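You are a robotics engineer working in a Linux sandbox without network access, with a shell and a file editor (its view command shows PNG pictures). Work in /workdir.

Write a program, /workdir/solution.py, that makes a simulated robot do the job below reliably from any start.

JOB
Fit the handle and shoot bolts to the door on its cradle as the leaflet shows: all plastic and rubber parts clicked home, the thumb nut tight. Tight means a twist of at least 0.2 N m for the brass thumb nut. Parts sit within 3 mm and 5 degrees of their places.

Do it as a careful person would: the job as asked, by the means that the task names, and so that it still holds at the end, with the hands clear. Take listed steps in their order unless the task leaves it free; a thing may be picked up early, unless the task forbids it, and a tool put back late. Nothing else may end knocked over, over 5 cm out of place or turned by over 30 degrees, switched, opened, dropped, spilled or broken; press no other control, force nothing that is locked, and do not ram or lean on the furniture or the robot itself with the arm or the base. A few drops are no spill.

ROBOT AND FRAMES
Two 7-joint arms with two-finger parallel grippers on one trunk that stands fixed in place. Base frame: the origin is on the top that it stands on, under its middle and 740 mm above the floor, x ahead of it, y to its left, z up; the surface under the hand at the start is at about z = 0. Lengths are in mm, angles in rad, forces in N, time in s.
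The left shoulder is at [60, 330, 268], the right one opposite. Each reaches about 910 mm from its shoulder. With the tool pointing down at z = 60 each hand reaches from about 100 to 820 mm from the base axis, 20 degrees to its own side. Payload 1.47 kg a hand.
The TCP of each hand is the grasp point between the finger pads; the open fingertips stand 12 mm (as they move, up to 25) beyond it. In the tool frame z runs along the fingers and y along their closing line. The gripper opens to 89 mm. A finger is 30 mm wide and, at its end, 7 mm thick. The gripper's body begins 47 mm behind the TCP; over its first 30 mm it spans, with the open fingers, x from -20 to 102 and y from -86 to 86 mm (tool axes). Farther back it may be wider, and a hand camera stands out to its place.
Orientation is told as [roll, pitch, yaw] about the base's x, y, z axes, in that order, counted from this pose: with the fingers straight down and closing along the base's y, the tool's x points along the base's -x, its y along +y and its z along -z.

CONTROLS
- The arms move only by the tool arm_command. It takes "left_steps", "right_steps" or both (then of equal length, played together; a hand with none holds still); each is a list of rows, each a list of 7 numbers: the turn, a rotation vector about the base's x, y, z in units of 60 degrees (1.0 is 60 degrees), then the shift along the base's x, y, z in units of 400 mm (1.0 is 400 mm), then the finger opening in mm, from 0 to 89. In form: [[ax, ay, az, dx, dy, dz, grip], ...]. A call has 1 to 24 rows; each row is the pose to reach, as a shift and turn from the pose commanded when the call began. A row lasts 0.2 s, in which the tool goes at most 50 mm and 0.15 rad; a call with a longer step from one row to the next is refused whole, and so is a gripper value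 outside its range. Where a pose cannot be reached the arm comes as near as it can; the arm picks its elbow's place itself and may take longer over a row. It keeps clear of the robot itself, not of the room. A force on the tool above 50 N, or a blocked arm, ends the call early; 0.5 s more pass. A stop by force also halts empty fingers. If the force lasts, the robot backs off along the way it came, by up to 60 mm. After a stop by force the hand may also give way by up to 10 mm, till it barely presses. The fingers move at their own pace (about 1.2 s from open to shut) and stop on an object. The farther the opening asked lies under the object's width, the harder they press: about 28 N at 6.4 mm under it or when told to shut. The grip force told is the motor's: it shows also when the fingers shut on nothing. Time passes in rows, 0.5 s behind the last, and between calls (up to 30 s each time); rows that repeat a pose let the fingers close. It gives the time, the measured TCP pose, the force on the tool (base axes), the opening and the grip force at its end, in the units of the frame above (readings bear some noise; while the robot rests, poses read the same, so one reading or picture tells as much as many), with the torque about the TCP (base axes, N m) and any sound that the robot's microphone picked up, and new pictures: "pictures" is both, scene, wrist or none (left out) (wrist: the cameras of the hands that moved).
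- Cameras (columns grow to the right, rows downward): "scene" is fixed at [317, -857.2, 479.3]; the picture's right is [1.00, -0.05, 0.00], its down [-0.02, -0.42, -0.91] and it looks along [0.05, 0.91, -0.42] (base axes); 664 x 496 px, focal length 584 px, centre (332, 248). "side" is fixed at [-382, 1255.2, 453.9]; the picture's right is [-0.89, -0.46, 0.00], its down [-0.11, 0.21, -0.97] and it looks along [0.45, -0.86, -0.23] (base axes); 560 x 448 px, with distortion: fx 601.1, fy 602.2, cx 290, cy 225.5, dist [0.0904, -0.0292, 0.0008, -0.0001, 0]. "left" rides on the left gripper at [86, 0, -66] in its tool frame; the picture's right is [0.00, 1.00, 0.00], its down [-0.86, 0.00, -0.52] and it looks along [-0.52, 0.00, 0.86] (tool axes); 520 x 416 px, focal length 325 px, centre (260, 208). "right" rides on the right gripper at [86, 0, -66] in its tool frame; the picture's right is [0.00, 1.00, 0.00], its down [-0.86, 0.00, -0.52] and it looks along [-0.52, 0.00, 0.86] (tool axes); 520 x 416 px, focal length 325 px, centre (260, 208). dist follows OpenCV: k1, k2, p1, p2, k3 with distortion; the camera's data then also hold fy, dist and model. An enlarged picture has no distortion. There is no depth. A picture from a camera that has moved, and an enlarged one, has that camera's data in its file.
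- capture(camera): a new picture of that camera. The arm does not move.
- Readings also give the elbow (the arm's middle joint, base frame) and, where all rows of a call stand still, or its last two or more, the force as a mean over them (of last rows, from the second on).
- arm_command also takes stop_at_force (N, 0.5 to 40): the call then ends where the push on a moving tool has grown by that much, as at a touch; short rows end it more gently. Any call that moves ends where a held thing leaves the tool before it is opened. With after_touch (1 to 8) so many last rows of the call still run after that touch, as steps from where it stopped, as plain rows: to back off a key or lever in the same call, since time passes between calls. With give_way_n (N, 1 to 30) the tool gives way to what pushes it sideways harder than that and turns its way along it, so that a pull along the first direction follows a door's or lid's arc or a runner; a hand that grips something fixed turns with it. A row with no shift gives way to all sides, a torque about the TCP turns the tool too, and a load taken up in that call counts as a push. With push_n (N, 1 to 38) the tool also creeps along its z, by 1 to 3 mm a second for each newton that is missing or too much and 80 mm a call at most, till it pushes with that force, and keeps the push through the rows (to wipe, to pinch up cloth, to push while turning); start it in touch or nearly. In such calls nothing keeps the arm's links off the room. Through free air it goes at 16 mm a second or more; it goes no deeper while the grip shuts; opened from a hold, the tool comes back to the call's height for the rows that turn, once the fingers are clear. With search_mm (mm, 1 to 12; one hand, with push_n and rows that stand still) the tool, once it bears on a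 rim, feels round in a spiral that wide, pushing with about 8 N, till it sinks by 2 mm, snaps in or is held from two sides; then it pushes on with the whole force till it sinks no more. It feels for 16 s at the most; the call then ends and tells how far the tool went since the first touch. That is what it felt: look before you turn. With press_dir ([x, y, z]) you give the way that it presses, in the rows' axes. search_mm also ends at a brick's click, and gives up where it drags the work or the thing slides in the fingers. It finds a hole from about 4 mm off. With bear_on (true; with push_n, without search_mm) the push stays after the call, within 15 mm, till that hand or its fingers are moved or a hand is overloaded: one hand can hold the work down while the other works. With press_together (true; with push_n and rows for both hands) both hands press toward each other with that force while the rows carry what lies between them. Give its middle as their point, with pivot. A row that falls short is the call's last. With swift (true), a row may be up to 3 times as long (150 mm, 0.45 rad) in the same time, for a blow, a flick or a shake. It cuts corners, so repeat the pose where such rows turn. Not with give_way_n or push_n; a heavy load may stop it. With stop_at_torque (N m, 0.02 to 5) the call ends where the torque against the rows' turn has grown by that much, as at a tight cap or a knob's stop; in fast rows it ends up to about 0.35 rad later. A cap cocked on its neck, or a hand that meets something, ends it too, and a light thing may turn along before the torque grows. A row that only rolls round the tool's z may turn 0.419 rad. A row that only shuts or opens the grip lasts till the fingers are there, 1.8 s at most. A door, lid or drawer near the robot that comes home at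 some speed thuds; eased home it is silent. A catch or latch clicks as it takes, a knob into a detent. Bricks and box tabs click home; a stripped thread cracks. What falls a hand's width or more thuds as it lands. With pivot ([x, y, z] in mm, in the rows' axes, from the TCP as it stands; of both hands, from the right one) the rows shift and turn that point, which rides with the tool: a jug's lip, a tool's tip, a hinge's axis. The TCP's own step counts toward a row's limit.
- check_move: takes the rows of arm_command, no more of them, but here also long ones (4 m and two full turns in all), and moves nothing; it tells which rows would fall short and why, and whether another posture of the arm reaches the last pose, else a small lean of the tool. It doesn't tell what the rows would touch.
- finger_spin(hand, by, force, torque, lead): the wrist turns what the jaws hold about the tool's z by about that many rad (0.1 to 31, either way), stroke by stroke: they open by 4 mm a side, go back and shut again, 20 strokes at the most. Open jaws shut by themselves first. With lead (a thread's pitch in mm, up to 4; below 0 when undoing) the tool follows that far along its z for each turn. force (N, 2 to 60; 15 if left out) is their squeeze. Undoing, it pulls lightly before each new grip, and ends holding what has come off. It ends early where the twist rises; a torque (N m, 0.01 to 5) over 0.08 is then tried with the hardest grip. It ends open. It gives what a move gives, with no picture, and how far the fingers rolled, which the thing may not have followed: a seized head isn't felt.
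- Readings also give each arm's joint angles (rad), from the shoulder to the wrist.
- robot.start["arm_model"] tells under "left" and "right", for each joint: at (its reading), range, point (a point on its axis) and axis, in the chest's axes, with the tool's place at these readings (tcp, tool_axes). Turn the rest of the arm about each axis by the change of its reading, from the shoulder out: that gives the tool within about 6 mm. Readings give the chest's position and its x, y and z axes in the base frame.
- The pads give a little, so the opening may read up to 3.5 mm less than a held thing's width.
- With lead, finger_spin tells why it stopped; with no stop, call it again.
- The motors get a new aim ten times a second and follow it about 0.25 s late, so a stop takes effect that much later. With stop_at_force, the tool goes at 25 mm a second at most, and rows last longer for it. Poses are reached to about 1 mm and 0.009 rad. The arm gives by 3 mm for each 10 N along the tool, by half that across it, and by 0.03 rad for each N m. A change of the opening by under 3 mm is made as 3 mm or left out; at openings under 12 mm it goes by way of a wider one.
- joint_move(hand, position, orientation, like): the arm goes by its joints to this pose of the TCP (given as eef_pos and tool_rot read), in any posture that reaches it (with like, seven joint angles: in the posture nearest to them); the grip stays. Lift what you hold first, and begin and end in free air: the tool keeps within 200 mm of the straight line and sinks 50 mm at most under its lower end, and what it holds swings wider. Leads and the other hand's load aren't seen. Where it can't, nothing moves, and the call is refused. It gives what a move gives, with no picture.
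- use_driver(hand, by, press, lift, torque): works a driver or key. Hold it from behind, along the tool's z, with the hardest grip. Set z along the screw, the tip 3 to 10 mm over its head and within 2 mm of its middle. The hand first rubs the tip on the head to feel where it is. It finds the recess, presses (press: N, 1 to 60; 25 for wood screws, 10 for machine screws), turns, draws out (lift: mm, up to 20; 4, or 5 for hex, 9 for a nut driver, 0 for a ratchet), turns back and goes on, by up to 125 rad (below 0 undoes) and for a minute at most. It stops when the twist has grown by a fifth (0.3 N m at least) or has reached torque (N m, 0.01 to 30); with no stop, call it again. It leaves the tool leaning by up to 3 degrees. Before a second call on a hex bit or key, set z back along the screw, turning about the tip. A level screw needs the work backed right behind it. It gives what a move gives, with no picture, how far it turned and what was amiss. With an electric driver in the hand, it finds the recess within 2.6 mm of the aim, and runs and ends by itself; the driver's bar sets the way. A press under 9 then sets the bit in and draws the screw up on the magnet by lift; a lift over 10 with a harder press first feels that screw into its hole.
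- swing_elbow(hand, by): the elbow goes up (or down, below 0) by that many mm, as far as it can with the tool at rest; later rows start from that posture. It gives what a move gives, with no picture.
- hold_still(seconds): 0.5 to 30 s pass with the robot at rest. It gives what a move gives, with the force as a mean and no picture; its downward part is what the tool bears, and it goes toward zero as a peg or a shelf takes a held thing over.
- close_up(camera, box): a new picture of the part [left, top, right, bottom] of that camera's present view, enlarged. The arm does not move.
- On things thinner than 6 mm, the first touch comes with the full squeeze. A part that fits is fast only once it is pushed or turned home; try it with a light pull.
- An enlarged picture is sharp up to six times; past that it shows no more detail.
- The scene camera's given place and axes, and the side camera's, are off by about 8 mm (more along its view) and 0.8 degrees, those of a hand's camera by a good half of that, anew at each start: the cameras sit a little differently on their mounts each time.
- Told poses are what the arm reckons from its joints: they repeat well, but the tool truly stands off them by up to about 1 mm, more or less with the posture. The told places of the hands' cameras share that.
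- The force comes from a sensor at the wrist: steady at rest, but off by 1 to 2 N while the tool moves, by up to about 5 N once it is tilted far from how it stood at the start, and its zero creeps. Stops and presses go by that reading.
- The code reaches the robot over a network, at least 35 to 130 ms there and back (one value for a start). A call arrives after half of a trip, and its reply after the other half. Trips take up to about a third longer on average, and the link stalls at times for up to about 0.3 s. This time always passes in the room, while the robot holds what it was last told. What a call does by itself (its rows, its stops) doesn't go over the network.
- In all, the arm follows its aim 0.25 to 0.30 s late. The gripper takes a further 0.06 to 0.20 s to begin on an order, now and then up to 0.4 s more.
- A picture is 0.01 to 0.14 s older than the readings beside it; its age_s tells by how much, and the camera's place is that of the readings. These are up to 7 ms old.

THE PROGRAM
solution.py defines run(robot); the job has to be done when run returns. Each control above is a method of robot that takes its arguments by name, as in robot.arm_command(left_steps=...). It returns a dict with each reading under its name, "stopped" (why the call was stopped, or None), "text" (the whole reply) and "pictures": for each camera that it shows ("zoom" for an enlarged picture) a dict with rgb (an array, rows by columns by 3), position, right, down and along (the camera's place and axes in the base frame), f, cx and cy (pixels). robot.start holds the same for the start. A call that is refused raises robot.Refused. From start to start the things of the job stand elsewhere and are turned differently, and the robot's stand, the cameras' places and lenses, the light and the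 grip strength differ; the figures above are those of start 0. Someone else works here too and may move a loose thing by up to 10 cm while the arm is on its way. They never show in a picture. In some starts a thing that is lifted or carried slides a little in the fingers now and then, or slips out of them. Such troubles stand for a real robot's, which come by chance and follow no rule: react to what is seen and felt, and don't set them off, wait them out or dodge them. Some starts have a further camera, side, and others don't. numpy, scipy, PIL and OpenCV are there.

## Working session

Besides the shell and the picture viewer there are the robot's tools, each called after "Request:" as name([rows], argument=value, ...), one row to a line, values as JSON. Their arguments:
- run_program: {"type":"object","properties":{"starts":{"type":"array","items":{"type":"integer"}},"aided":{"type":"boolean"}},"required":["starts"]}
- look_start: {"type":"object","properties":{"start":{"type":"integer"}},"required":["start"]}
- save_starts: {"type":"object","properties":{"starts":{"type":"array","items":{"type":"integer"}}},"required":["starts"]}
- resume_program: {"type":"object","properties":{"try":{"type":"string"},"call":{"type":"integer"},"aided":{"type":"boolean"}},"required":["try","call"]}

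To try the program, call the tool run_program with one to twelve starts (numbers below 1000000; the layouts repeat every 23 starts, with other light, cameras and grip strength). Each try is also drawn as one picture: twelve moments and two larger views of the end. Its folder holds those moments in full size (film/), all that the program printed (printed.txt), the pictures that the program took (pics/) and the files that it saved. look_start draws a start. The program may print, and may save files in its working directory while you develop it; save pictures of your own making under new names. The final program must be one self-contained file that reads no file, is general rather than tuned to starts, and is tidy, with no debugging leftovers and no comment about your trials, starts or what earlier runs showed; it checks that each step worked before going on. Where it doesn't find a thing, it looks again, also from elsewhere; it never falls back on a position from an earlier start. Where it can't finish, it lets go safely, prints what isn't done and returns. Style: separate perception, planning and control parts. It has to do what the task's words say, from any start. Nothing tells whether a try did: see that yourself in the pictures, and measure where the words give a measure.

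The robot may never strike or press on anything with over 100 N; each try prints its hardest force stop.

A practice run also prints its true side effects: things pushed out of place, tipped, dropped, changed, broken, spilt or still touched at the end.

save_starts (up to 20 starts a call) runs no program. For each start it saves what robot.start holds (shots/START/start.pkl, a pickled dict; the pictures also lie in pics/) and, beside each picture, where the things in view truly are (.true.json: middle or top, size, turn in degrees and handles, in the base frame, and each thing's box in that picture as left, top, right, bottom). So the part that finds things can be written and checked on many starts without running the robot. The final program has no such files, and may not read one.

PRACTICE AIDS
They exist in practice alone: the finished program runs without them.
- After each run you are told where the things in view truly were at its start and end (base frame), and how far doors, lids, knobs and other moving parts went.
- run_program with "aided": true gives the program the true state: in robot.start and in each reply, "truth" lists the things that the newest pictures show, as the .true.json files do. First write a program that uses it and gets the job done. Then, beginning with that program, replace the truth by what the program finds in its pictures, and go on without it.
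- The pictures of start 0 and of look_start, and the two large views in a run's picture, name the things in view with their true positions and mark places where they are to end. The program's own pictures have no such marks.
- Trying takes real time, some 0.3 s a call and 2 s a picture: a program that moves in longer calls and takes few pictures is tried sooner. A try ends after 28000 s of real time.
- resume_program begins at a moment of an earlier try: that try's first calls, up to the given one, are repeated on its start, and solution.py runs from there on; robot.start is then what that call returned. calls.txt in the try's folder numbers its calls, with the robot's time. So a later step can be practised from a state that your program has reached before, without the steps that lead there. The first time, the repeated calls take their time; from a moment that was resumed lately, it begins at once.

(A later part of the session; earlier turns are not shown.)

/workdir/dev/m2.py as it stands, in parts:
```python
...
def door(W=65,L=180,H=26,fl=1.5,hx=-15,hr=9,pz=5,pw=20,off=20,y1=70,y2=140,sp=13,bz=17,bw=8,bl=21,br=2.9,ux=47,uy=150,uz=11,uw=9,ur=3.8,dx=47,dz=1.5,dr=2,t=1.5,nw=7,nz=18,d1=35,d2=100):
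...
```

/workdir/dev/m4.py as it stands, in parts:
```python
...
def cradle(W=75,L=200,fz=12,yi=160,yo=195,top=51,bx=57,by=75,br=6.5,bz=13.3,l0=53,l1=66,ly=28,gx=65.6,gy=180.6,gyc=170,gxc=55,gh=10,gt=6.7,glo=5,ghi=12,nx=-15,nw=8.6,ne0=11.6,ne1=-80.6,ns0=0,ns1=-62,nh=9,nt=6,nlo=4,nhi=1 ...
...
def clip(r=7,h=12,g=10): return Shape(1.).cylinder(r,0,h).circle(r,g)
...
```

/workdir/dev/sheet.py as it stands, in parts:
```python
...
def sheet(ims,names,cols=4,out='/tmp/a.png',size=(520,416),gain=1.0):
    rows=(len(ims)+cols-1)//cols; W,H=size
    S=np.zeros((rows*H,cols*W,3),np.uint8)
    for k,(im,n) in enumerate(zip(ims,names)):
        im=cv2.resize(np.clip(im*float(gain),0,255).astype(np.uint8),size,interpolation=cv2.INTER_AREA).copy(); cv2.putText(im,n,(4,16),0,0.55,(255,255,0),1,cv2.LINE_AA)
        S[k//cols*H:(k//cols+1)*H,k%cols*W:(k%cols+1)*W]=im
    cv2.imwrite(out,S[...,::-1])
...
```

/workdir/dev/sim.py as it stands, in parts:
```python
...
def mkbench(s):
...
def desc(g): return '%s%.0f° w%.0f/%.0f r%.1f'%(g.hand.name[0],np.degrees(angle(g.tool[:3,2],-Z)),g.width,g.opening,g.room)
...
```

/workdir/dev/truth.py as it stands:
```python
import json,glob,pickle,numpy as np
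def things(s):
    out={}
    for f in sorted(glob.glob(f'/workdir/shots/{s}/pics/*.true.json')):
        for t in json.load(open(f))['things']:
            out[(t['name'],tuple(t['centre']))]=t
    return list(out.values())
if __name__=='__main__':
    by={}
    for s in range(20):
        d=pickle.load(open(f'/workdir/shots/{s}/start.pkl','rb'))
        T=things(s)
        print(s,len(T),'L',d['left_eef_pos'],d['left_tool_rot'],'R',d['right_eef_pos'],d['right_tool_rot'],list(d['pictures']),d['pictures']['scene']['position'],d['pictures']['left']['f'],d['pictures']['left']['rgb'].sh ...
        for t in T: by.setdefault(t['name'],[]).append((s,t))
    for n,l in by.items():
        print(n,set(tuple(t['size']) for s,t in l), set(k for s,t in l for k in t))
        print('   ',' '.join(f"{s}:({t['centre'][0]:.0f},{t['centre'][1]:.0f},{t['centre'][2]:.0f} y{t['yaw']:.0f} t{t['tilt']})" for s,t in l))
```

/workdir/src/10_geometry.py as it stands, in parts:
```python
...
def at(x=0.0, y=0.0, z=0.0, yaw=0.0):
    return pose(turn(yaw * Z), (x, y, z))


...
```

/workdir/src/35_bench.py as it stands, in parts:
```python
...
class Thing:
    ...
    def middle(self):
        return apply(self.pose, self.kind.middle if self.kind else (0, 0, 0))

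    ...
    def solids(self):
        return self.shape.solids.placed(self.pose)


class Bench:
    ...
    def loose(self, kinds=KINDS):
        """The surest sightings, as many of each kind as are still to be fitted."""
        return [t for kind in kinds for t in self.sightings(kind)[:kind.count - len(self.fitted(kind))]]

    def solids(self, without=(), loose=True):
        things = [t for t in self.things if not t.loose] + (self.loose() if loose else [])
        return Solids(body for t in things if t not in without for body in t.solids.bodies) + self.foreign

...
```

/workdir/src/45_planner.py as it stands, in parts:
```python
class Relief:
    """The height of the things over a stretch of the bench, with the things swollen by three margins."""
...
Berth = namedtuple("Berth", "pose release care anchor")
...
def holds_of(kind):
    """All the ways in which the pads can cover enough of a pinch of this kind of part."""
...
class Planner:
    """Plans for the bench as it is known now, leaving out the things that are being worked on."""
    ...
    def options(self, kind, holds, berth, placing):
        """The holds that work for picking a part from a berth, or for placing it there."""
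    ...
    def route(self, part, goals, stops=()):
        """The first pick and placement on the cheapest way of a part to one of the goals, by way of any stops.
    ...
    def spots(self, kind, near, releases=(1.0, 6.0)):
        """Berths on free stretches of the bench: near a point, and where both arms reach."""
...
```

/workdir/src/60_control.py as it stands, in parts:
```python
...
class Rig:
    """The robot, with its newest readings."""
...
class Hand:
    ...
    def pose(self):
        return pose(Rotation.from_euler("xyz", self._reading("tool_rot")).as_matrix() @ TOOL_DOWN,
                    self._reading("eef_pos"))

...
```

```bash
cd /workdir && git status 2>/dev/null | head -2; grep -n "TILTS\|releases" src/45_planner.py | head; cat > dev/why.py <<'EOF'
from sim import *
import cv2
ims=[];names=[]
for a in sys.argv[1:]:
    s,x,y=map(int,a.split(',')); b,R=mkbench(s); rig=Rig(R)
    p=min(b.loose(),key=lambda p:np.linalg.norm(p.middle[:2]-(x,y))); k=p.kind
    b.door.pose=b.cradle.pose@at(z=52)
    P=Planner(b,rig.hands,[p]); H=holds_of(k); o=P.options(k,H,Berth(p.pose,0,0,None),False)
    c,g,z=P.route(p,P.spots(k,p.middle))
    print(a,k.name,'picks',len(o.keys),'min %.1f'%o.costs.min() if len(o.keys) else '', 'to spot %.1f'%c, desc(g) if g else '')
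    Q=Relief(b.solids(),p.middle[:2]-110,p.middle[:2]+110,1.0,(0.1,1,2)); im=cv2.applyColorMap(np.clip(np.sqrt(Q.heights[...,0])*25,0,255).astype(np.uint8),cv2.COLORMAP_JET)[...,::-1]
    ims.append(im); names.append(a)
sheet(ims,names,6,'/tmp/a.png',(220,220),0.9)
EOF
cd dev && python why.py 0,382,-269 1,339,-395 2,282,262 2,577,-259 3,557,-189 6,175,-91 6,224,-452 9,597,-307 10,589,-652 10,246,-587 12,154,114 12,121,-20 13,156,-236 13,597,-409 15,603,-114 15,85,-2 17,293,-101
```

```text
51:TILTS = (0, 10, 18, 25, 35, 45, 55, 65, 72, 80)  # in degrees, about the closing line
64:        for tilt, flip in itertools.product(np.radians([a + b for a in range(0, 360, 90) for b in TILTS]), (1, -1) if kind.folds == 1 else (1,)):
218:    def spots(self, kind, near, releases=(1.0, 6.0)):
237:                for k in chosen for release in releases for T in kind.spun(kind.rests[0], PI / 3)]
0,382,-269 bolt guide picks 0  to spot inf 
1,339,-395 bolt guide picks 0  to spot inf 
2,282,262 shoot bolt picks 0  to spot inf 
2,577,-259 buffer picks 0  to spot inf 
3,557,-189 bolt guide picks 0  to spot inf 
6,175,-91 bolt guide picks 308 min 0.5 to spot inf 
6,224,-452 bolt guide picks 596 min 0.1 to spot 2.2 r18° w38/54 r1.7
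9,597,-307 bolt guide picks 0  to spot inf 
10,589,-652 bolt guide picks 0  to spot inf 
10,246,-587 bolt guide picks 0  to spot inf 
12,154,114 bolt guide picks 0  to spot inf 
12,121,-20 buffer picks 0  to spot inf 
13,156,-236 clip picks 11 min 7.6 to spot inf 
13,597,-409 bolt guide picks 0  to spot inf 
15,603,-114 clip picks 0  to spot inf 
15,85,-2 bolt guide picks 0  to spot inf 
17,293,-101 clip picks 0  to spot inf 
```

View /tmp/a.png

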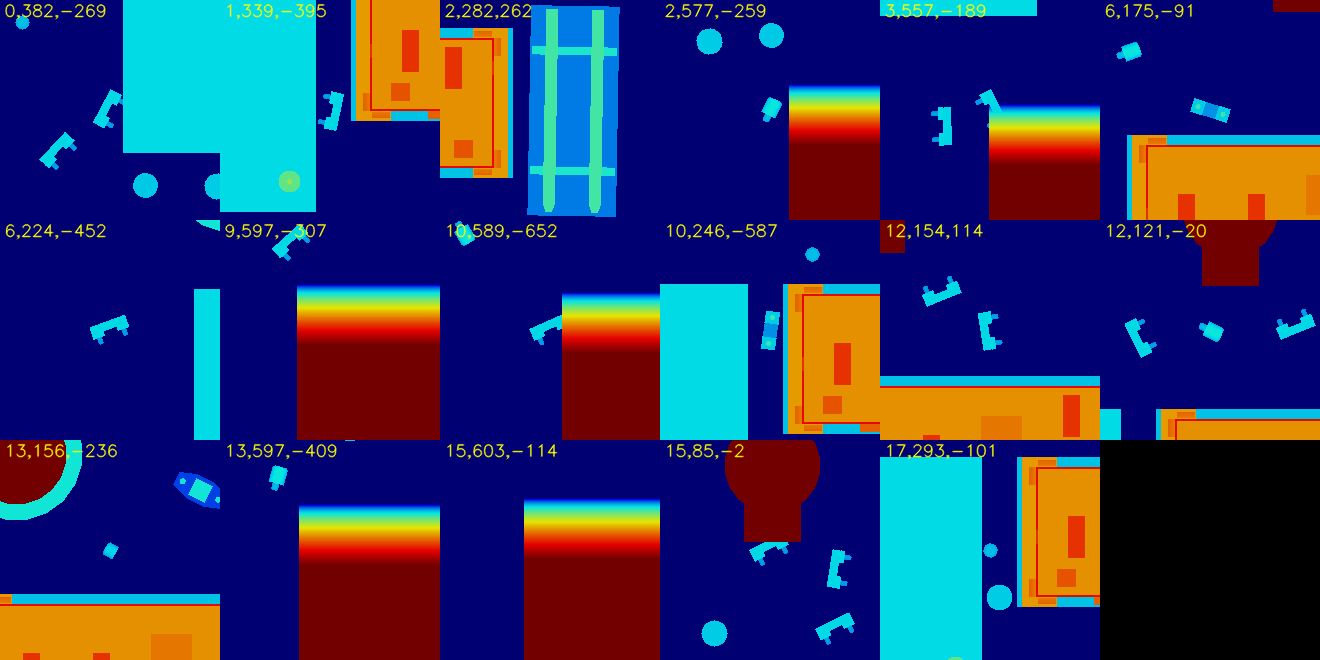

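```bash
cd /workdir && ls && wc -l src/*.py
```

```text
dev
pics
runs
shots
solution.py
src
start0
   267 src/10_geometry.py
   280 src/20_shapes.py
   210 src/30_fit.py
   290 src/35_bench.py
    72 src/40_kinematics.py
   333 src/45_planner.py
   160 src/60_control.py
   611 src/70_job.py
  2223 total
```

```bash
cd /workdir && cat src/70_job.py
```

```text
# ======================================================================================
# The job
# ======================================================================================

class Stuck(Exception):
    """A step cannot be finished."""


class Worker:
    """Looks around the bench and moves parts on it."""

    def __init__(self, robot):
        self.rig, self.bench = Rig(robot), Bench()
        self.hands = self.rig.hands
        self.failed = []  # hands and tool poses that led to trouble
        self.load = None  # the hand, the part, its pose in the tool frame and its width

    def planner(self, *without):
        return Planner(self.bench, self.hands, without, self.failed)

    def others(self, part, *more):
        return self.bench.solids([part, *more]).near(part.middle, part.kind.radius + 150)

    # ---------------------------------------------------------------- getting about

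    def go(self, hand, target, alone=True):
        """Takes a hand to a pose in free air, with the other one out of its way."""
        if alone:
            self.park(self.hands[1 - hand.side])
        if self.load and self.load[0] is hand:
            _, part, held, _ = self.load
            way = self.planner(part).way(hand, target, apply(held, part.shape.points[::4]))
        else:
            way = self.planner().way(hand, target)
        if way is None:
            raise Trouble(f"there is no free way for the {hand.name} hand")
        hand.follow(*way)

    def park(self, hand):
        if not hand.parked:
            self.go(hand, self.planner().parking(hand), alone=False)
            hand.parked = True

    def face(self, point, reach, pitch, part=None, hands=None, **wishes):
        """Brings a camera to where it sees a point from so far off, and gives its hand."""
        for _ in range(3):
            choice = self.planner(part).viewpoint(hands or self.hands, np.array(point, float), reach, pitch, **wishes)
            if choice is None:
                break
            try:
                self.go(*choice)
                return choice[0]
            except Trouble:
                self.failed.append(choice)
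        raise Trouble(f"no camera can be brought to see {np.round(point)}")

    # ---------------------------------------------------------------- looking

    def sweep(self, points, height, heading=0.0):
        """Views straight down on some points, as far as they can be reached."""
        views = []
        for point in points:
            try:
                hand = self.face(point, height, 0.55, heading=heading)
                views.append(hand.overview())
            except Trouble as trouble:
                print(trouble)
        return views

    def calibrate(self, hand, door):
        """Finds how the hand's camera sits, from views of the door from several sides. Gives the door's pose."""
        for _ in range(3):
            middle, sightings, views = door[:3, 3] * (1, 1, 0), [], []
            towards = (hand.kinematics.shoulder - middle) * (1, 1, 0)
            point = middle + unit(towards) * np.clip(np.linalg.norm(towards) - 550, 0, 110)
            while len(sightings) < 4 and len(views) < 6:
                views.append(self.face(point, 330, 0.25, hands=[hand], unlike=views).look(point, 600))
                found = find_door(views[-1], middle, 130, 130)
                if found.score > 0.38 and found.seen > 150:
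                    sightings.append((views[-1], found.pose))
            if len(sightings) >= 3:
                hand.correction, door, spread = mount_correction(sightings)
                if spread < 2.5:
                    return door
        raise Stuck(f"the {hand.name} camera could not be calibrated")

    def explore(self):
        """Finds the door, calibrates the cameras on it, and maps the bench around it."""
        bench = self.bench
        for hand in self.hands:
            self.park(hand)
        views = []
        for y, heading in ((-150, 0), (200, 0), (-500, 0), (0, PI), (-350, PI), (450, 0), (-750, 0)):
            views += self.sweep([(350, y, 0)], 520, heading)
            found = find_door(views[-1], (440, y, 0), 200, 400) if views else Fit(None, 0, 0)
            if found.score > 0.38 and found.seen > 200:
                break
        else:
            raise Stuck("the door was not found")
        door = found.pose
        for hand in self.hands[::-1]:
            hand.jaws(0)
            door = self.calibrate(hand, door)
            own = [y for y in door[1, 3] + np.array([50, -210, -470, 310]) if (y > 40) == (hand.side == 0)]
            views += self.sweep([(330, y, 0) for y in own if abs(y - views[0].eye[1]) > 60], 520)
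        for view in views:
            view.pose = view.told @ min(self.hands, key=lambda hand: hand.name != view.camera).correction
        bench.door = bench.add(DOOR, door)
        for attempt in range(3):
            found = find_flat(CRADLE, views, (280, door[1, 3], 0), 110, 150, (-0.05, 0, 0.05), bench.door.solids)
            if found.score > 0.3:
                break
            views += self.sweep([(250, door[1, 3] + 200 * attempt - 100, 0)], 420, PI)
        else:
            raise Stuck("the cradle was not found")
        bench.cradle = bench.add(CRADLE, found.pose)
        bench.find_fixtures(views)
        bench.scan(views, KINDS)

    def searches(self, kind):
        """Looks for a kind of part in ever more thorough ways, pausing after each."""
        x, y, _ = self.bench.cradle.pose[:3, 3]
        for height, heading, xs, ys, thorough in (
                (520, PI, [350], (40, -220, -480, 300), False),
                (280, 0, [x], (-110, 110), True),
                (360, PI / 2, [170, 480], (-450, -230, -10, 210, 400), True),
                (360, -PI / 2, [120, 340, 560], (-520, -310, -100, 110, 320), True)):
            for point in itertools.product(xs, np.add(ys, y), [0]):
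                self.bench.scan(self.sweep([point], height, heading), [kind], thorough)
                yield

    def inspect(self, part):
        """Looks at a part from close by and notes its pose; tells whether it is there."""
        kind, middle, others = part.kind, part.middle, self.others(part)
        reach, width, radius = 190 + kind.radius, 2 * kind.radius + 60, min(kind.radius, 25)
        hand = self.face(middle, reach, 0.25, part, radius=radius)
        views = [hand.look(middle, width)]
        found = pose_from_one(kind, part.pose, views[0], others)
        if part.failures or found.score * outline_share(kind, found.pose, views[0], others) < 0.5:
            hints = [found.pose, part.pose] if found.score > 0.45 else [part.pose, found.pose]
            hand = self.face(middle, reach, 0.1, part, radius=radius, unlike=views)
            views.append(hand.look(middle, width))
            found = pose_from_two(kind, hints, views, others)
            share = np.mean([outline_share(kind, found.pose, view, others) for view in views])
            if found.score * max(share, 0.55) < 0.3:
                self.bench.dismiss(part)
                self.bench.scan([hand.overview()], [kind])
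                return False
        part.pose, part.views, part.score = found.pose, views, 1.0
        self.bench.drop_doubles(part)
        return True

    def find(self, kind, near):
        """A loose part of a kind, seen from close by. One that is near a point comes first."""
        searches = self.searches(kind)
        for _ in range(60):
            parts = self.bench.loose([kind])
            if parts:
                part = min(parts, key=lambda p: (np.linalg.norm(p.middle - near) > 30, p.failures // 2, not p.views))
                if part.views or self.inspect(part):
                    return part
            elif next(searches, "none left") == "none left":
                break
        raise Stuck(f"no {kind.name} was found")

    # ---------------------------------------------------------------- handling

    def check_load(self):
        hand, part, held, width = self.load
        part.pose = hand.pose @ held
        if not max(width - 6, 1.5) < hand.gap < width + 2.5:
            raise Trouble(f"the fingers don't hold the {part.kind.name} as they should")

    def pick(self, part, grip):
        """Takes a part and lifts it a little. Tells False if a light pull shows that it is fast."""
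        hand, kind = grip.hand, part.kind
        above = shifted(grip.tool, 55 * Z)
        self.go(hand, above)
        hand.jaws(grip.opening)
        view, part.views = hand.look(part.middle, 2 * kind.radius + 40), []
        found = fit(kind.shape, grip.part, [view], RESTING, (4, 2, 1, 0.5), self.others(part))
        if found.score < 0.35 or kind.misfit(found.pose, grip.part) > 4:
            raise Trouble(f"the {kind.name} is not where it was seen")
        held = inverse(grip.tool) @ grip.part
        tool = found.pose @ inverse(held)
        closing = tool[:3, 1]
        if abs(closing[2]) > 0.15:
            hand.move(shifted(tool, 15 * unit(Z - closing[2] * closing)), stride=5, stop_at_force=5)
        hand.move(tool, stride=5, stop_at_force=5)
        if distance(hand.pose, tool) > 2.5:
            raise Trouble(f"the fingers met something on their way to the {kind.name}")
        hand.jaws(0)
        offset = apply(inverse(hand.pose), tool[:3, 3]) * (1, 0, 1)
        self.load = hand, part, shifted(held, offset), grip.width
        self.check_load()
        if self.bench.door.solids.clearance(part.middle[None])[0] < 40 and part.middle[2] > CRADLE_TOP:
            if hand.move(shifted(tool, 8 * Z), stride=2, stop_at_force=3):
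                hand.move(tool, stride=2)
                self.let_go(grip.opening)
                return False
        hand.rise(30)
        self.check_load()
        return True

    def let_go(self, opening):
        hand, part, held, _ = self.load
        part.pose, self.load = hand.pose @ held, None
        hand.jaws(opening)
        hand.rise(55)

    def hover(self, grip, berths):
        """Carries the load over its berth and looks how it sits in the fingers.

        Where it has slid, another way to place it is planned. Gives the grip and the view.
        """
        hand, part, held, width = self.load
        planner = self.planner(part)
        for _ in range(4):
            below = planner.coarse.room_at([grip.part], part.shape.points[::4])[0, 0]
            self.go(hand, shifted(grip.tool, (max(-below, 0) + 24) * Z))
            self.check_load()
            view = hand.look((part.middle + apply(grip.part, part.kind.middle)) / 2, 2 * part.kind.radius + 70)
            found = pose_in_hand(part.kind, part.pose, hand.pose, view)
            slid = part.kind.misfit(found.pose, part.pose) > 2.5
            held = inverse(hand.pose) @ found.pose
            self.load = hand, part, held, width
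            self.check_load()
            if not slid:
                return grip, view
            grip = (planner.placement(hand, part.kind, held, width, [grip.berth, *berths])
                    or planner.placement(hand, part.kind, held, width, planner.spots(part.kind, part.middle)))
            if grip is None:
                break
        raise Trouble(f"the {part.kind.name} has slid in the fingers")

    def lower(self, hand, target, grip):
        """Lowers the load till it is home or nearly, feeling for the hole if it lands beside it."""
        bottom = target[2, 3] - min(grip.berth.release + 1, grip.room - 0.3)
        hand.move(shifted(target, (hand.pose[2, 3] - target[2, 3]) * Z), rest=1)
        for attempt in range(4):
            start = hand.pose if attempt else target
            hand.move(shifted(start, (bottom - start[2, 3]) * Z), stride=4.5, stop_at_force=3)
            if hand.pose[2, 3] < target[2, 3] + 1.6 or grip.berth.anchor is None:
                return True
            if attempt == 3 or distance(hand.pose, shifted(target, (hand.pose[2, 3] - target[2, 3]) * Z)) > 6:
                break
            hand.bear_down(3, push_n=8, search_mm=3)
            self.check_load()
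        return False

    def place(self, grip, berths=()):
        """Puts the load down at a berth, lets go and looks whether it is there."""
        hand, part = self.load[:2]
        for _ in range(2):
            grip, view = self.hover(grip, berths)
            berth, seat = grip.berth, grip.part
            if berth.anchor:
                seat = seat_as_seen(seat, berth.anchor, [view], self.others(part, berth.anchor) + part.solids)
            held = self.load[2]
            if not part.kind.folds:
                seat = pose(align((grip.tool @ held)[:3, 2], seat[:3, 2]) @ (grip.tool @ held)[:3, :3], seat[:3, 3])
            if self.lower(hand, seat @ inverse(held), grip):
                break
            hand.rise(25)
        else:
            raise Trouble(f"the {part.kind.name} did not go into its place")
        self.let_go(grip.opening)
        lying = shifted(seat, -berth.release * Z)
        view = hand.look(apply(lying, part.kind.middle), 2 * part.kind.radius + 50)
        heights = {0.0, round(max(part.pose[2, 3] - lying[2, 3], 0), 1)}
        found = best_fit(part.shape, [shifted(lying, z * Z) for z in heights], [view], (0.02, 0.02, 0.1, 2, 2, 0.5),
                         (2.5, 1.2, 0.6), self.others(part))
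        part.pose, part.failures = lying, 0
        if found.score > 0.42 and part.kind.misfit(found.pose, lying) < berth.release + 2.5:
            part.pose, part.views = found.pose, [view]

    def carry(self, part, goals):
        """Takes a part one stage towards one of the goals. Tells False if it proves to be fast where it is."""
        planner = self.planner(part)
        stops = planner.stands(part.kind)
        cost, first, second = planner.route(part, goals, stops)
        if cost > 17:
            stops += planner.spots(part.kind, part.middle)
            cost, first, second = planner.route(part, goals, stops)
        if first is None:
            part.failures += 1
            part.views = []
            self.make_room(part, goals)
            return True
        grip = first
        try:
            if not self.pick(part, first):
                return False
            grip = second
            self.place(second, planner.stands(part.kind))
        except Trouble:
            self.failed.append((grip.hand, grip.tool))
            part.failures += 1
            self.recover(grip.hand)
            raise
        return True

    def recover(self, hand):
        """Frees a hand after trouble, setting down what it holds."""
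        if self.load:
            _, part, held, width = self.load
            part.pose = hand.pose @ held
            if hand.gap < 1.5:
                self.load = None
                part.pose = shifted(part.pose, (self.others(part).level_under(part.middle) + 8 - part.middle[2]) * Z)
            else:
                planner, grip = self.planner(part), None
                if part.middle[2] > planner.solids.level_under(part.middle) + part.kind.radius:
                    grip = planner.placement(hand, part.kind, held, width, planner.spots(part.kind, part.middle))
                try:
                    if grip:
                        self.go(hand, shifted(grip.tool, 40 * Z))
                except Trouble as trouble:
                    print(trouble)
                drop = part.middle[2] if grip is None else 45
                hand.move(shifted(hand.pose, -drop * Z), stride=5, stop_at_force=3)
                self.let_go(min(hand.gap + 12, 89))
                return
        hand.rise(40)

    def make_room(self, part, goals):
        """Moves aside the loose part that is nearest to one that can't be taken, or to its goal."""
        places = np.array([part.middle, apply(goals[0].pose, part.kind.middle)])
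        spans = {other: np.linalg.norm(places - other.middle, axis=1).min() - other.kind.radius
                 for other in self.bench.loose() if other is not part and other.failures < 3}
        other = min(spans, key=spans.get, default=None)
        if other is None or spans[other] > 90:
            raise Trouble(f"no way was found to take the {part.kind.name}")
        if other.views or self.inspect(other):
            other.failures += 1
            planner = self.planner(other)
            _, first, second = planner.route(other, planner.spots(other.kind, other.middle))
            if first is not None:
                self.carry(other, [second.berth])


class Fitter(Worker):
    """Does the leaflet's steps."""

    CARE = 40.0

    def attempts(self, count, what):
        for _ in range(count):
            yield
        raise Stuck(f"{what} failed again and again")

    def seat(self, x, y, z, release, anchor, yaw=0.0):
        """A berth given in the frame of the door."""
        return Berth(self.bench.door.pose @ at(x, y, z, yaw), release, self.CARE, anchor)

    def is_seated(self, part, berth):
        """Whether a part was seen at its seat, or no higher above it than where it is let go."""
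        if np.linalg.norm(part.middle - apply(berth.pose, part.kind.middle)) > 15:
            return False
        seat = seat_as_seen(berth.pose, berth.anchor, part.views, self.others(part, berth.anchor) + part.solids)
        height = np.clip(part.middle[2] - apply(seat, part.kind.middle)[2], 0, berth.release + 0.5)
        return part.kind.misfit(part.pose, shifted(seat, height * Z)) < 2.5

    def fit_part(self, kind, berth, fasten=None):
        """Brings a part to its seat and makes it fast there."""
        tries, fast = 0, False
        for _ in self.attempts(16, f"fitting a {kind.name}"):
            try:
                part = self.find(kind, apply(berth.pose, kind.middle))
                if not self.is_seated(part, berth) or (tries >= 2 and not fast):
                    self.rig.clicked, tries = False, 0
                    fast = not self.carry(part, [berth])
                    if not fast:
                        continue
                tries += 1
                if fasten is None or fasten(part, berth) or fast:
                    break
                part.views = []
            except Trouble as trouble:
                print(trouble)
        part.loose = False
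        part.pose = kind.twin(berth.pose, part.pose) if kind is not CRANK else part.pose

    def bring_tips(self, part, point, gap, opening, leans):
        """Brings the fingertips over a point of a seated part. Gives the hand and the pose that touches it."""
        choice = self.planner(part).touch(point, gap, opening - gap, leans)
        if choice is None:
            raise Trouble(f"the fingers can't get at the {part.kind.name}")
        hand, tool = choice
        try:
            self.go(hand, shifted(tool, 50 * Z))
        except Trouble:
            self.failed.append(choice)
            raise
        hand.jaws(opening)
        return choice

    def press(self, part, berth):
        """Presses a part home with the fingertips; tells whether it clicked."""
        top = part.shape.solids.corners[:, 2].max()
        point = np.r_[part.pose[:2, 3], berth.pose[2, 3] + top]
        gap = 15.0 if part.kind is BUSH else 0.0
        hand, tool = self.bring_tips(part, point, gap, gap, np.radians((0, 8, -8, 16, -16)))
        hand.move(shifted(tool, (berth.release + 3) * Z), stride=5, stop_at_force=5)
        if distance(hand.pose, tool) < berth.release + 6:
            hand.bear_down(8, push_n=37, give_way_n=2)
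        hand.rise(50)
        if not self.rig.clicked:
            self.failed.append((hand, tool))
        return self.rig.clicked

    def tighten(self, nut, berth):
        """Runs the nut down the stud; tells whether it then resists a twist of over 0.2 N m."""
        lowest = berth.pose[2, 3] + 4
        hand, tool = self.bring_tips(nut, np.r_[nut.pose[:2, 3], max(nut.pose[2, 3] + 4, lowest)], 24.8, 38.0, [0.0])
        hand.reach(tool, stride=5, stop_at_force=5)
        twist = 0.0
        for _ in range(7):
            reply = self.rig.call("finger_spin", hand=hand.name, by=31, force=20, torque=0.27, lead=1)
            hand.opening = hand.gap
            hand.move(shifted(hand.pose, max(lowest + fingertip(24.8) - hand.pose[2, 3], 0) * Z))
            if reply["stopped"] and "twist" in reply["stopped"]:
                twist = self.try_twist(hand)
                if twist > 0.215:
                    break
        hand.rise(60)
        view = hand.look(apply(berth.pose, NUT.middle), 70)
        seat = seat_as_seen(berth.pose, self.bench.fitted(CRANK)[0], [view], self.others(nut, *self.bench.fitted(CRANK)))
        found = fit(NUT.shape, seat, [view], (0.01, 0.01, 0.01, 0.3, 0.3, 4), (4, 2, 1, 0.5), self.others(nut))
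        nut.pose = found.pose
        print(f"the thumb nut resists {twist:.2f} N m, {found.pose[2, 3] - seat[2, 3]:.1f} mm above its seat")
        return twist > 0.215 and found.pose[2, 3] - seat[2, 3] < 2.5

    def try_twist(self, hand):
        """Turns the nut on with the hardest grip, and gives the largest twist that it resisted."""
        opening, twists = hand.opening, []
        hand.jaws(0)
        rest = hand.twist
        for _ in range(4):
            self.rig.play({hand: [hand.pose @ at(yaw=0.012 * k) for k in (1, 2, 2)]})
            twists.append(abs(hand.twist - rest))
            if twists[-1] > 0.25:
                break
        hand.jaws(opening)
        return max(twists)

    # ---------------------------------------------------------------- the door

    def clear_cradle(self):
        """Moves aside the loose parts that lie on the cradle or in the door, or close to where the door is held."""
        bench = self.bench
        bench.scan(self.sweep([bench.cradle.pose[:3, 3]], 400), SMALL_KINDS)
        for _ in self.attempts(20, "clearing the cradle"):
            parts = [part for part in bench.loose() for thing in (bench.cradle, bench.door)
                     if np.all(np.abs(apply(inverse(thing.pose), part.middle)[:2]) < (76, 196))]
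            if not parts:
                return
            try:
                if parts[0].views or self.inspect(parts[0]):
                    self.carry(parts[0], self.planner(parts[0]).spots(parts[0].kind, parts[0].middle))
            except Trouble as trouble:
                print(trouble)

    def see_door(self):
        """The door's pose, from above its last known place."""
        bench, door = self.bench, self.bench.door
        others = bench.solids([door])
        for heading in (0, PI, PI / 2):
            views = self.sweep([door.pose[:3, 3]], 420, heading)
            poses = [door.pose, bench.cradle.pose @ at(z=CRADLE_TOP)]
            poses += [find_door(view, door.pose[:3, 3], 130, 130).pose for view in views]
            found = best_fit(DOOR, poses, views, (0.05, 0.05, 0.05, 6, 6, 3), (6, 3, 1.5, 0.8), others)
            if found.score > 0.36 and found.seen > 200:
                return found.pose
        raise Stuck("the door is lost from sight")

    def move_both(self, grips, door, **options):
        return self.rig.move({hand: door @ grip for hand, grip in grips.items()}, **options)

    def set_jaws(self, opening):
        for hand in self.hands:
            hand.opening = opening
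        self.rig.play({hand: [hand.pose] for hand in self.hands})

    def holds_door(self):
        return all(0.7 < hand.gap < 5 for hand in self.hands)

    def carry_door(self, seat):
        """Lifts the door with both hands and lowers it over the spindle."""
        door = self.bench.door
        grips = self.planner(door).door_grips(door.pose, seat)
        if grips is None:
            raise Trouble("no way was found to hold the door")
        order = sorted(self.hands, key=lambda hand: hand.parked)
        for hand in order:
            self.go(hand, shifted(door.pose @ grips[hand], 60 * Z), alone=False)
        self.set_jaws(18)
        targets = {}
        for hand in self.hands:
            found = fit(DOOR, door.pose, [hand.look(apply(hand.pose, (0, 0, 70)), 300)],
                        (0.003, 0.003, 0.01, 3, 3, 0.5), (4, 2, 1, 0.5), self.bench.solids([door]))
            if found.score < 0.3 or distance(found.pose @ grips[hand], door.pose @ grips[hand]) > 5:
                raise Trouble("the door is not where it was seen")
            targets[hand] = shifted(door.pose @ grips[hand], (found.pose @ grips[hand] - door.pose @ grips[hand])[:3, 3])
        try:
            if self.rig.move(targets, stride=5, stop_at_force=6):
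                raise Trouble("the fingers met something on their way to the door")
            self.set_jaws(0)
            grips = {hand: inverse(door.pose) @ hand.pose for hand in self.hands}
            for waypoint in (shifted(door.pose, 12 * Z), shifted(door.pose, (112 - door.pose[2, 3]) * Z),
                             shifted(seat, 60 * Z)):
                if not self.holds_door() or self.move_both(grips, waypoint, stride=25):
                    raise Trouble("the door is not held as it should be")
                door.pose = waypoint
            views = [hand.look(apply(hand.pose, (0, 0, 30)), 300) for hand in self.hands]
            found = fit(DOOR, door.pose, views, (0.02, 0.02, 0.02, 3, 3, 3), (6, 3, 1.5, 0.8))
            if found.score > 0.35 and np.abs(apply(found.pose, DOOR.points) - apply(door.pose, DOOR.points)).max() > 2.5:
                grips = {hand: inverse(found.pose) @ hand.pose for hand in self.hands}
                self.move_both(grips, door.pose, stride=10)
            for _ in range(2):
                self.move_both(grips, shifted(seat, -1.0 * Z), stride=4.5, stop_at_force=8)
            door.pose = seat
        except Trouble:
            if any(hand.gap < 5 for hand in self.hands):
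                self.rig.move({hand: shifted(hand.pose, (30 - hand.pose[2, 3]) * Z) for hand in self.hands},
                              stride=5, stop_at_force=6)
            raise
        finally:
            self.set_jaws(18)
            self.rig.move({hand: shifted(hand.pose, 70 * Z) for hand in self.hands}, stride=30)

    def lay_door(self):
        door, seat = self.bench.door, self.bench.cradle.pose @ at(z=CRADLE_TOP)
        self.clear_cradle()
        for _ in self.attempts(6, "laying the door on the cradle"):
            door.pose = self.see_door()
            if np.abs(apply(door.pose, DOOR.points) - apply(seat, DOOR.points)).max() < 3.5:
                door.pose = seat
                return
            try:
                self.carry_door(seat)
            except Trouble as trouble:
                print(trouble)

    # ---------------------------------------------------------------- the steps

    def steps(self):
        """The leaflet's steps in their order, each with what does it."""
        bench = self.bench

        def last(kind):
            return bench.fitted(kind)[-1]

        def pin(side):
            x, y, _ = apply(inverse(bench.door.pose) @ CRANK.twin(last(CRANK).pose, bench.door.pose), (20 * side, 0, 0))
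            return x, y

        def handle():
            seat = bench.cradle.pose @ at(SPINDLE_X, 0, CRADLE_FLOOR, -PI / 2)
            bench_clear = [part for part in bench.loose() if np.linalg.norm(part.middle - apply(seat, (34, 0, 0))) < 90]
            if bench_clear:
                self.clear_cradle()
            self.fit_part(HANDLE, Berth(seat, 0.5, self.CARE, bench.cradle))

        def bolt(side):
            x, y = pin(side)
            yaw = np.arctan2(-180 * side - y, SPINDLE_X + 20 * side - x)
            self.fit_part(BOLT, self.seat(x, y, BOSS_TOP, 2.5, last(CRANK), yaw))

        def simple(kind, place, z, release, anchor, fasten=None):
            self.fit_part(kind, self.seat(*place, z, release, anchor), fasten)

        hub = (SPINDLE_X, 0)
        yield "look at the bench", self.explore
        yield "put the handle into its nest", handle
        yield "lay the door on the cradle", self.lay_door
        yield "click the bush home", lambda: simple(BUSH, hub, 6, 2.5, last(HANDLE), self.press)
        yield "put the crank on the spindle", lambda: simple(CRANK, hub, 14, 0.5, last(HANDLE))
        for side in (-1, 1):
            yield "put a shoot bolt on its pin", lambda side=side: bolt(side)
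        for side in (-1, 1):
            yield "click a clip home", lambda side=side: simple(CLIP, pin(side), 22, 2.5, last(CRANK), self.press)
        for boss in GUIDE_BOSSES:
            yield "click a bolt guide home", lambda boss=boss: simple(GUIDE, boss, BOSS_TOP, 2.5, bench.door, self.press)
        yield "put the washer on", lambda: simple(WASHER, hub, 30, 1, last(CRANK))
        yield "tighten the thumb nut", lambda: simple(NUT, hub, 33, 6.5, last(WASHER), self.tighten)
        for boss in BUFFER_BOSSES:
            yield "click a buffer home", lambda boss=boss: simple(BUFFER, boss, 12, 2.5, bench.door, self.press)

    def work(self):
        """Does the steps; gives those that are not done."""
        steps = list(self.steps())
        try:
            while steps:
                steps[0][1]()
                print("done:", steps.pop(0)[0])
        except (Stuck, Trouble) as trouble:
            print(trouble)
        for hand in self.hands:
            try:
                if self.load and self.load[0] is hand:
                    self.recover(hand)
                self.park(hand)
            except Trouble as trouble:
                print(trouble)
        return [name for name, _ in steps]


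def run(robot):
    undone = Fitter(robot).work()
    print("NOT DONE: " + "; ".join(undone) if undone else "All steps are done.")
```

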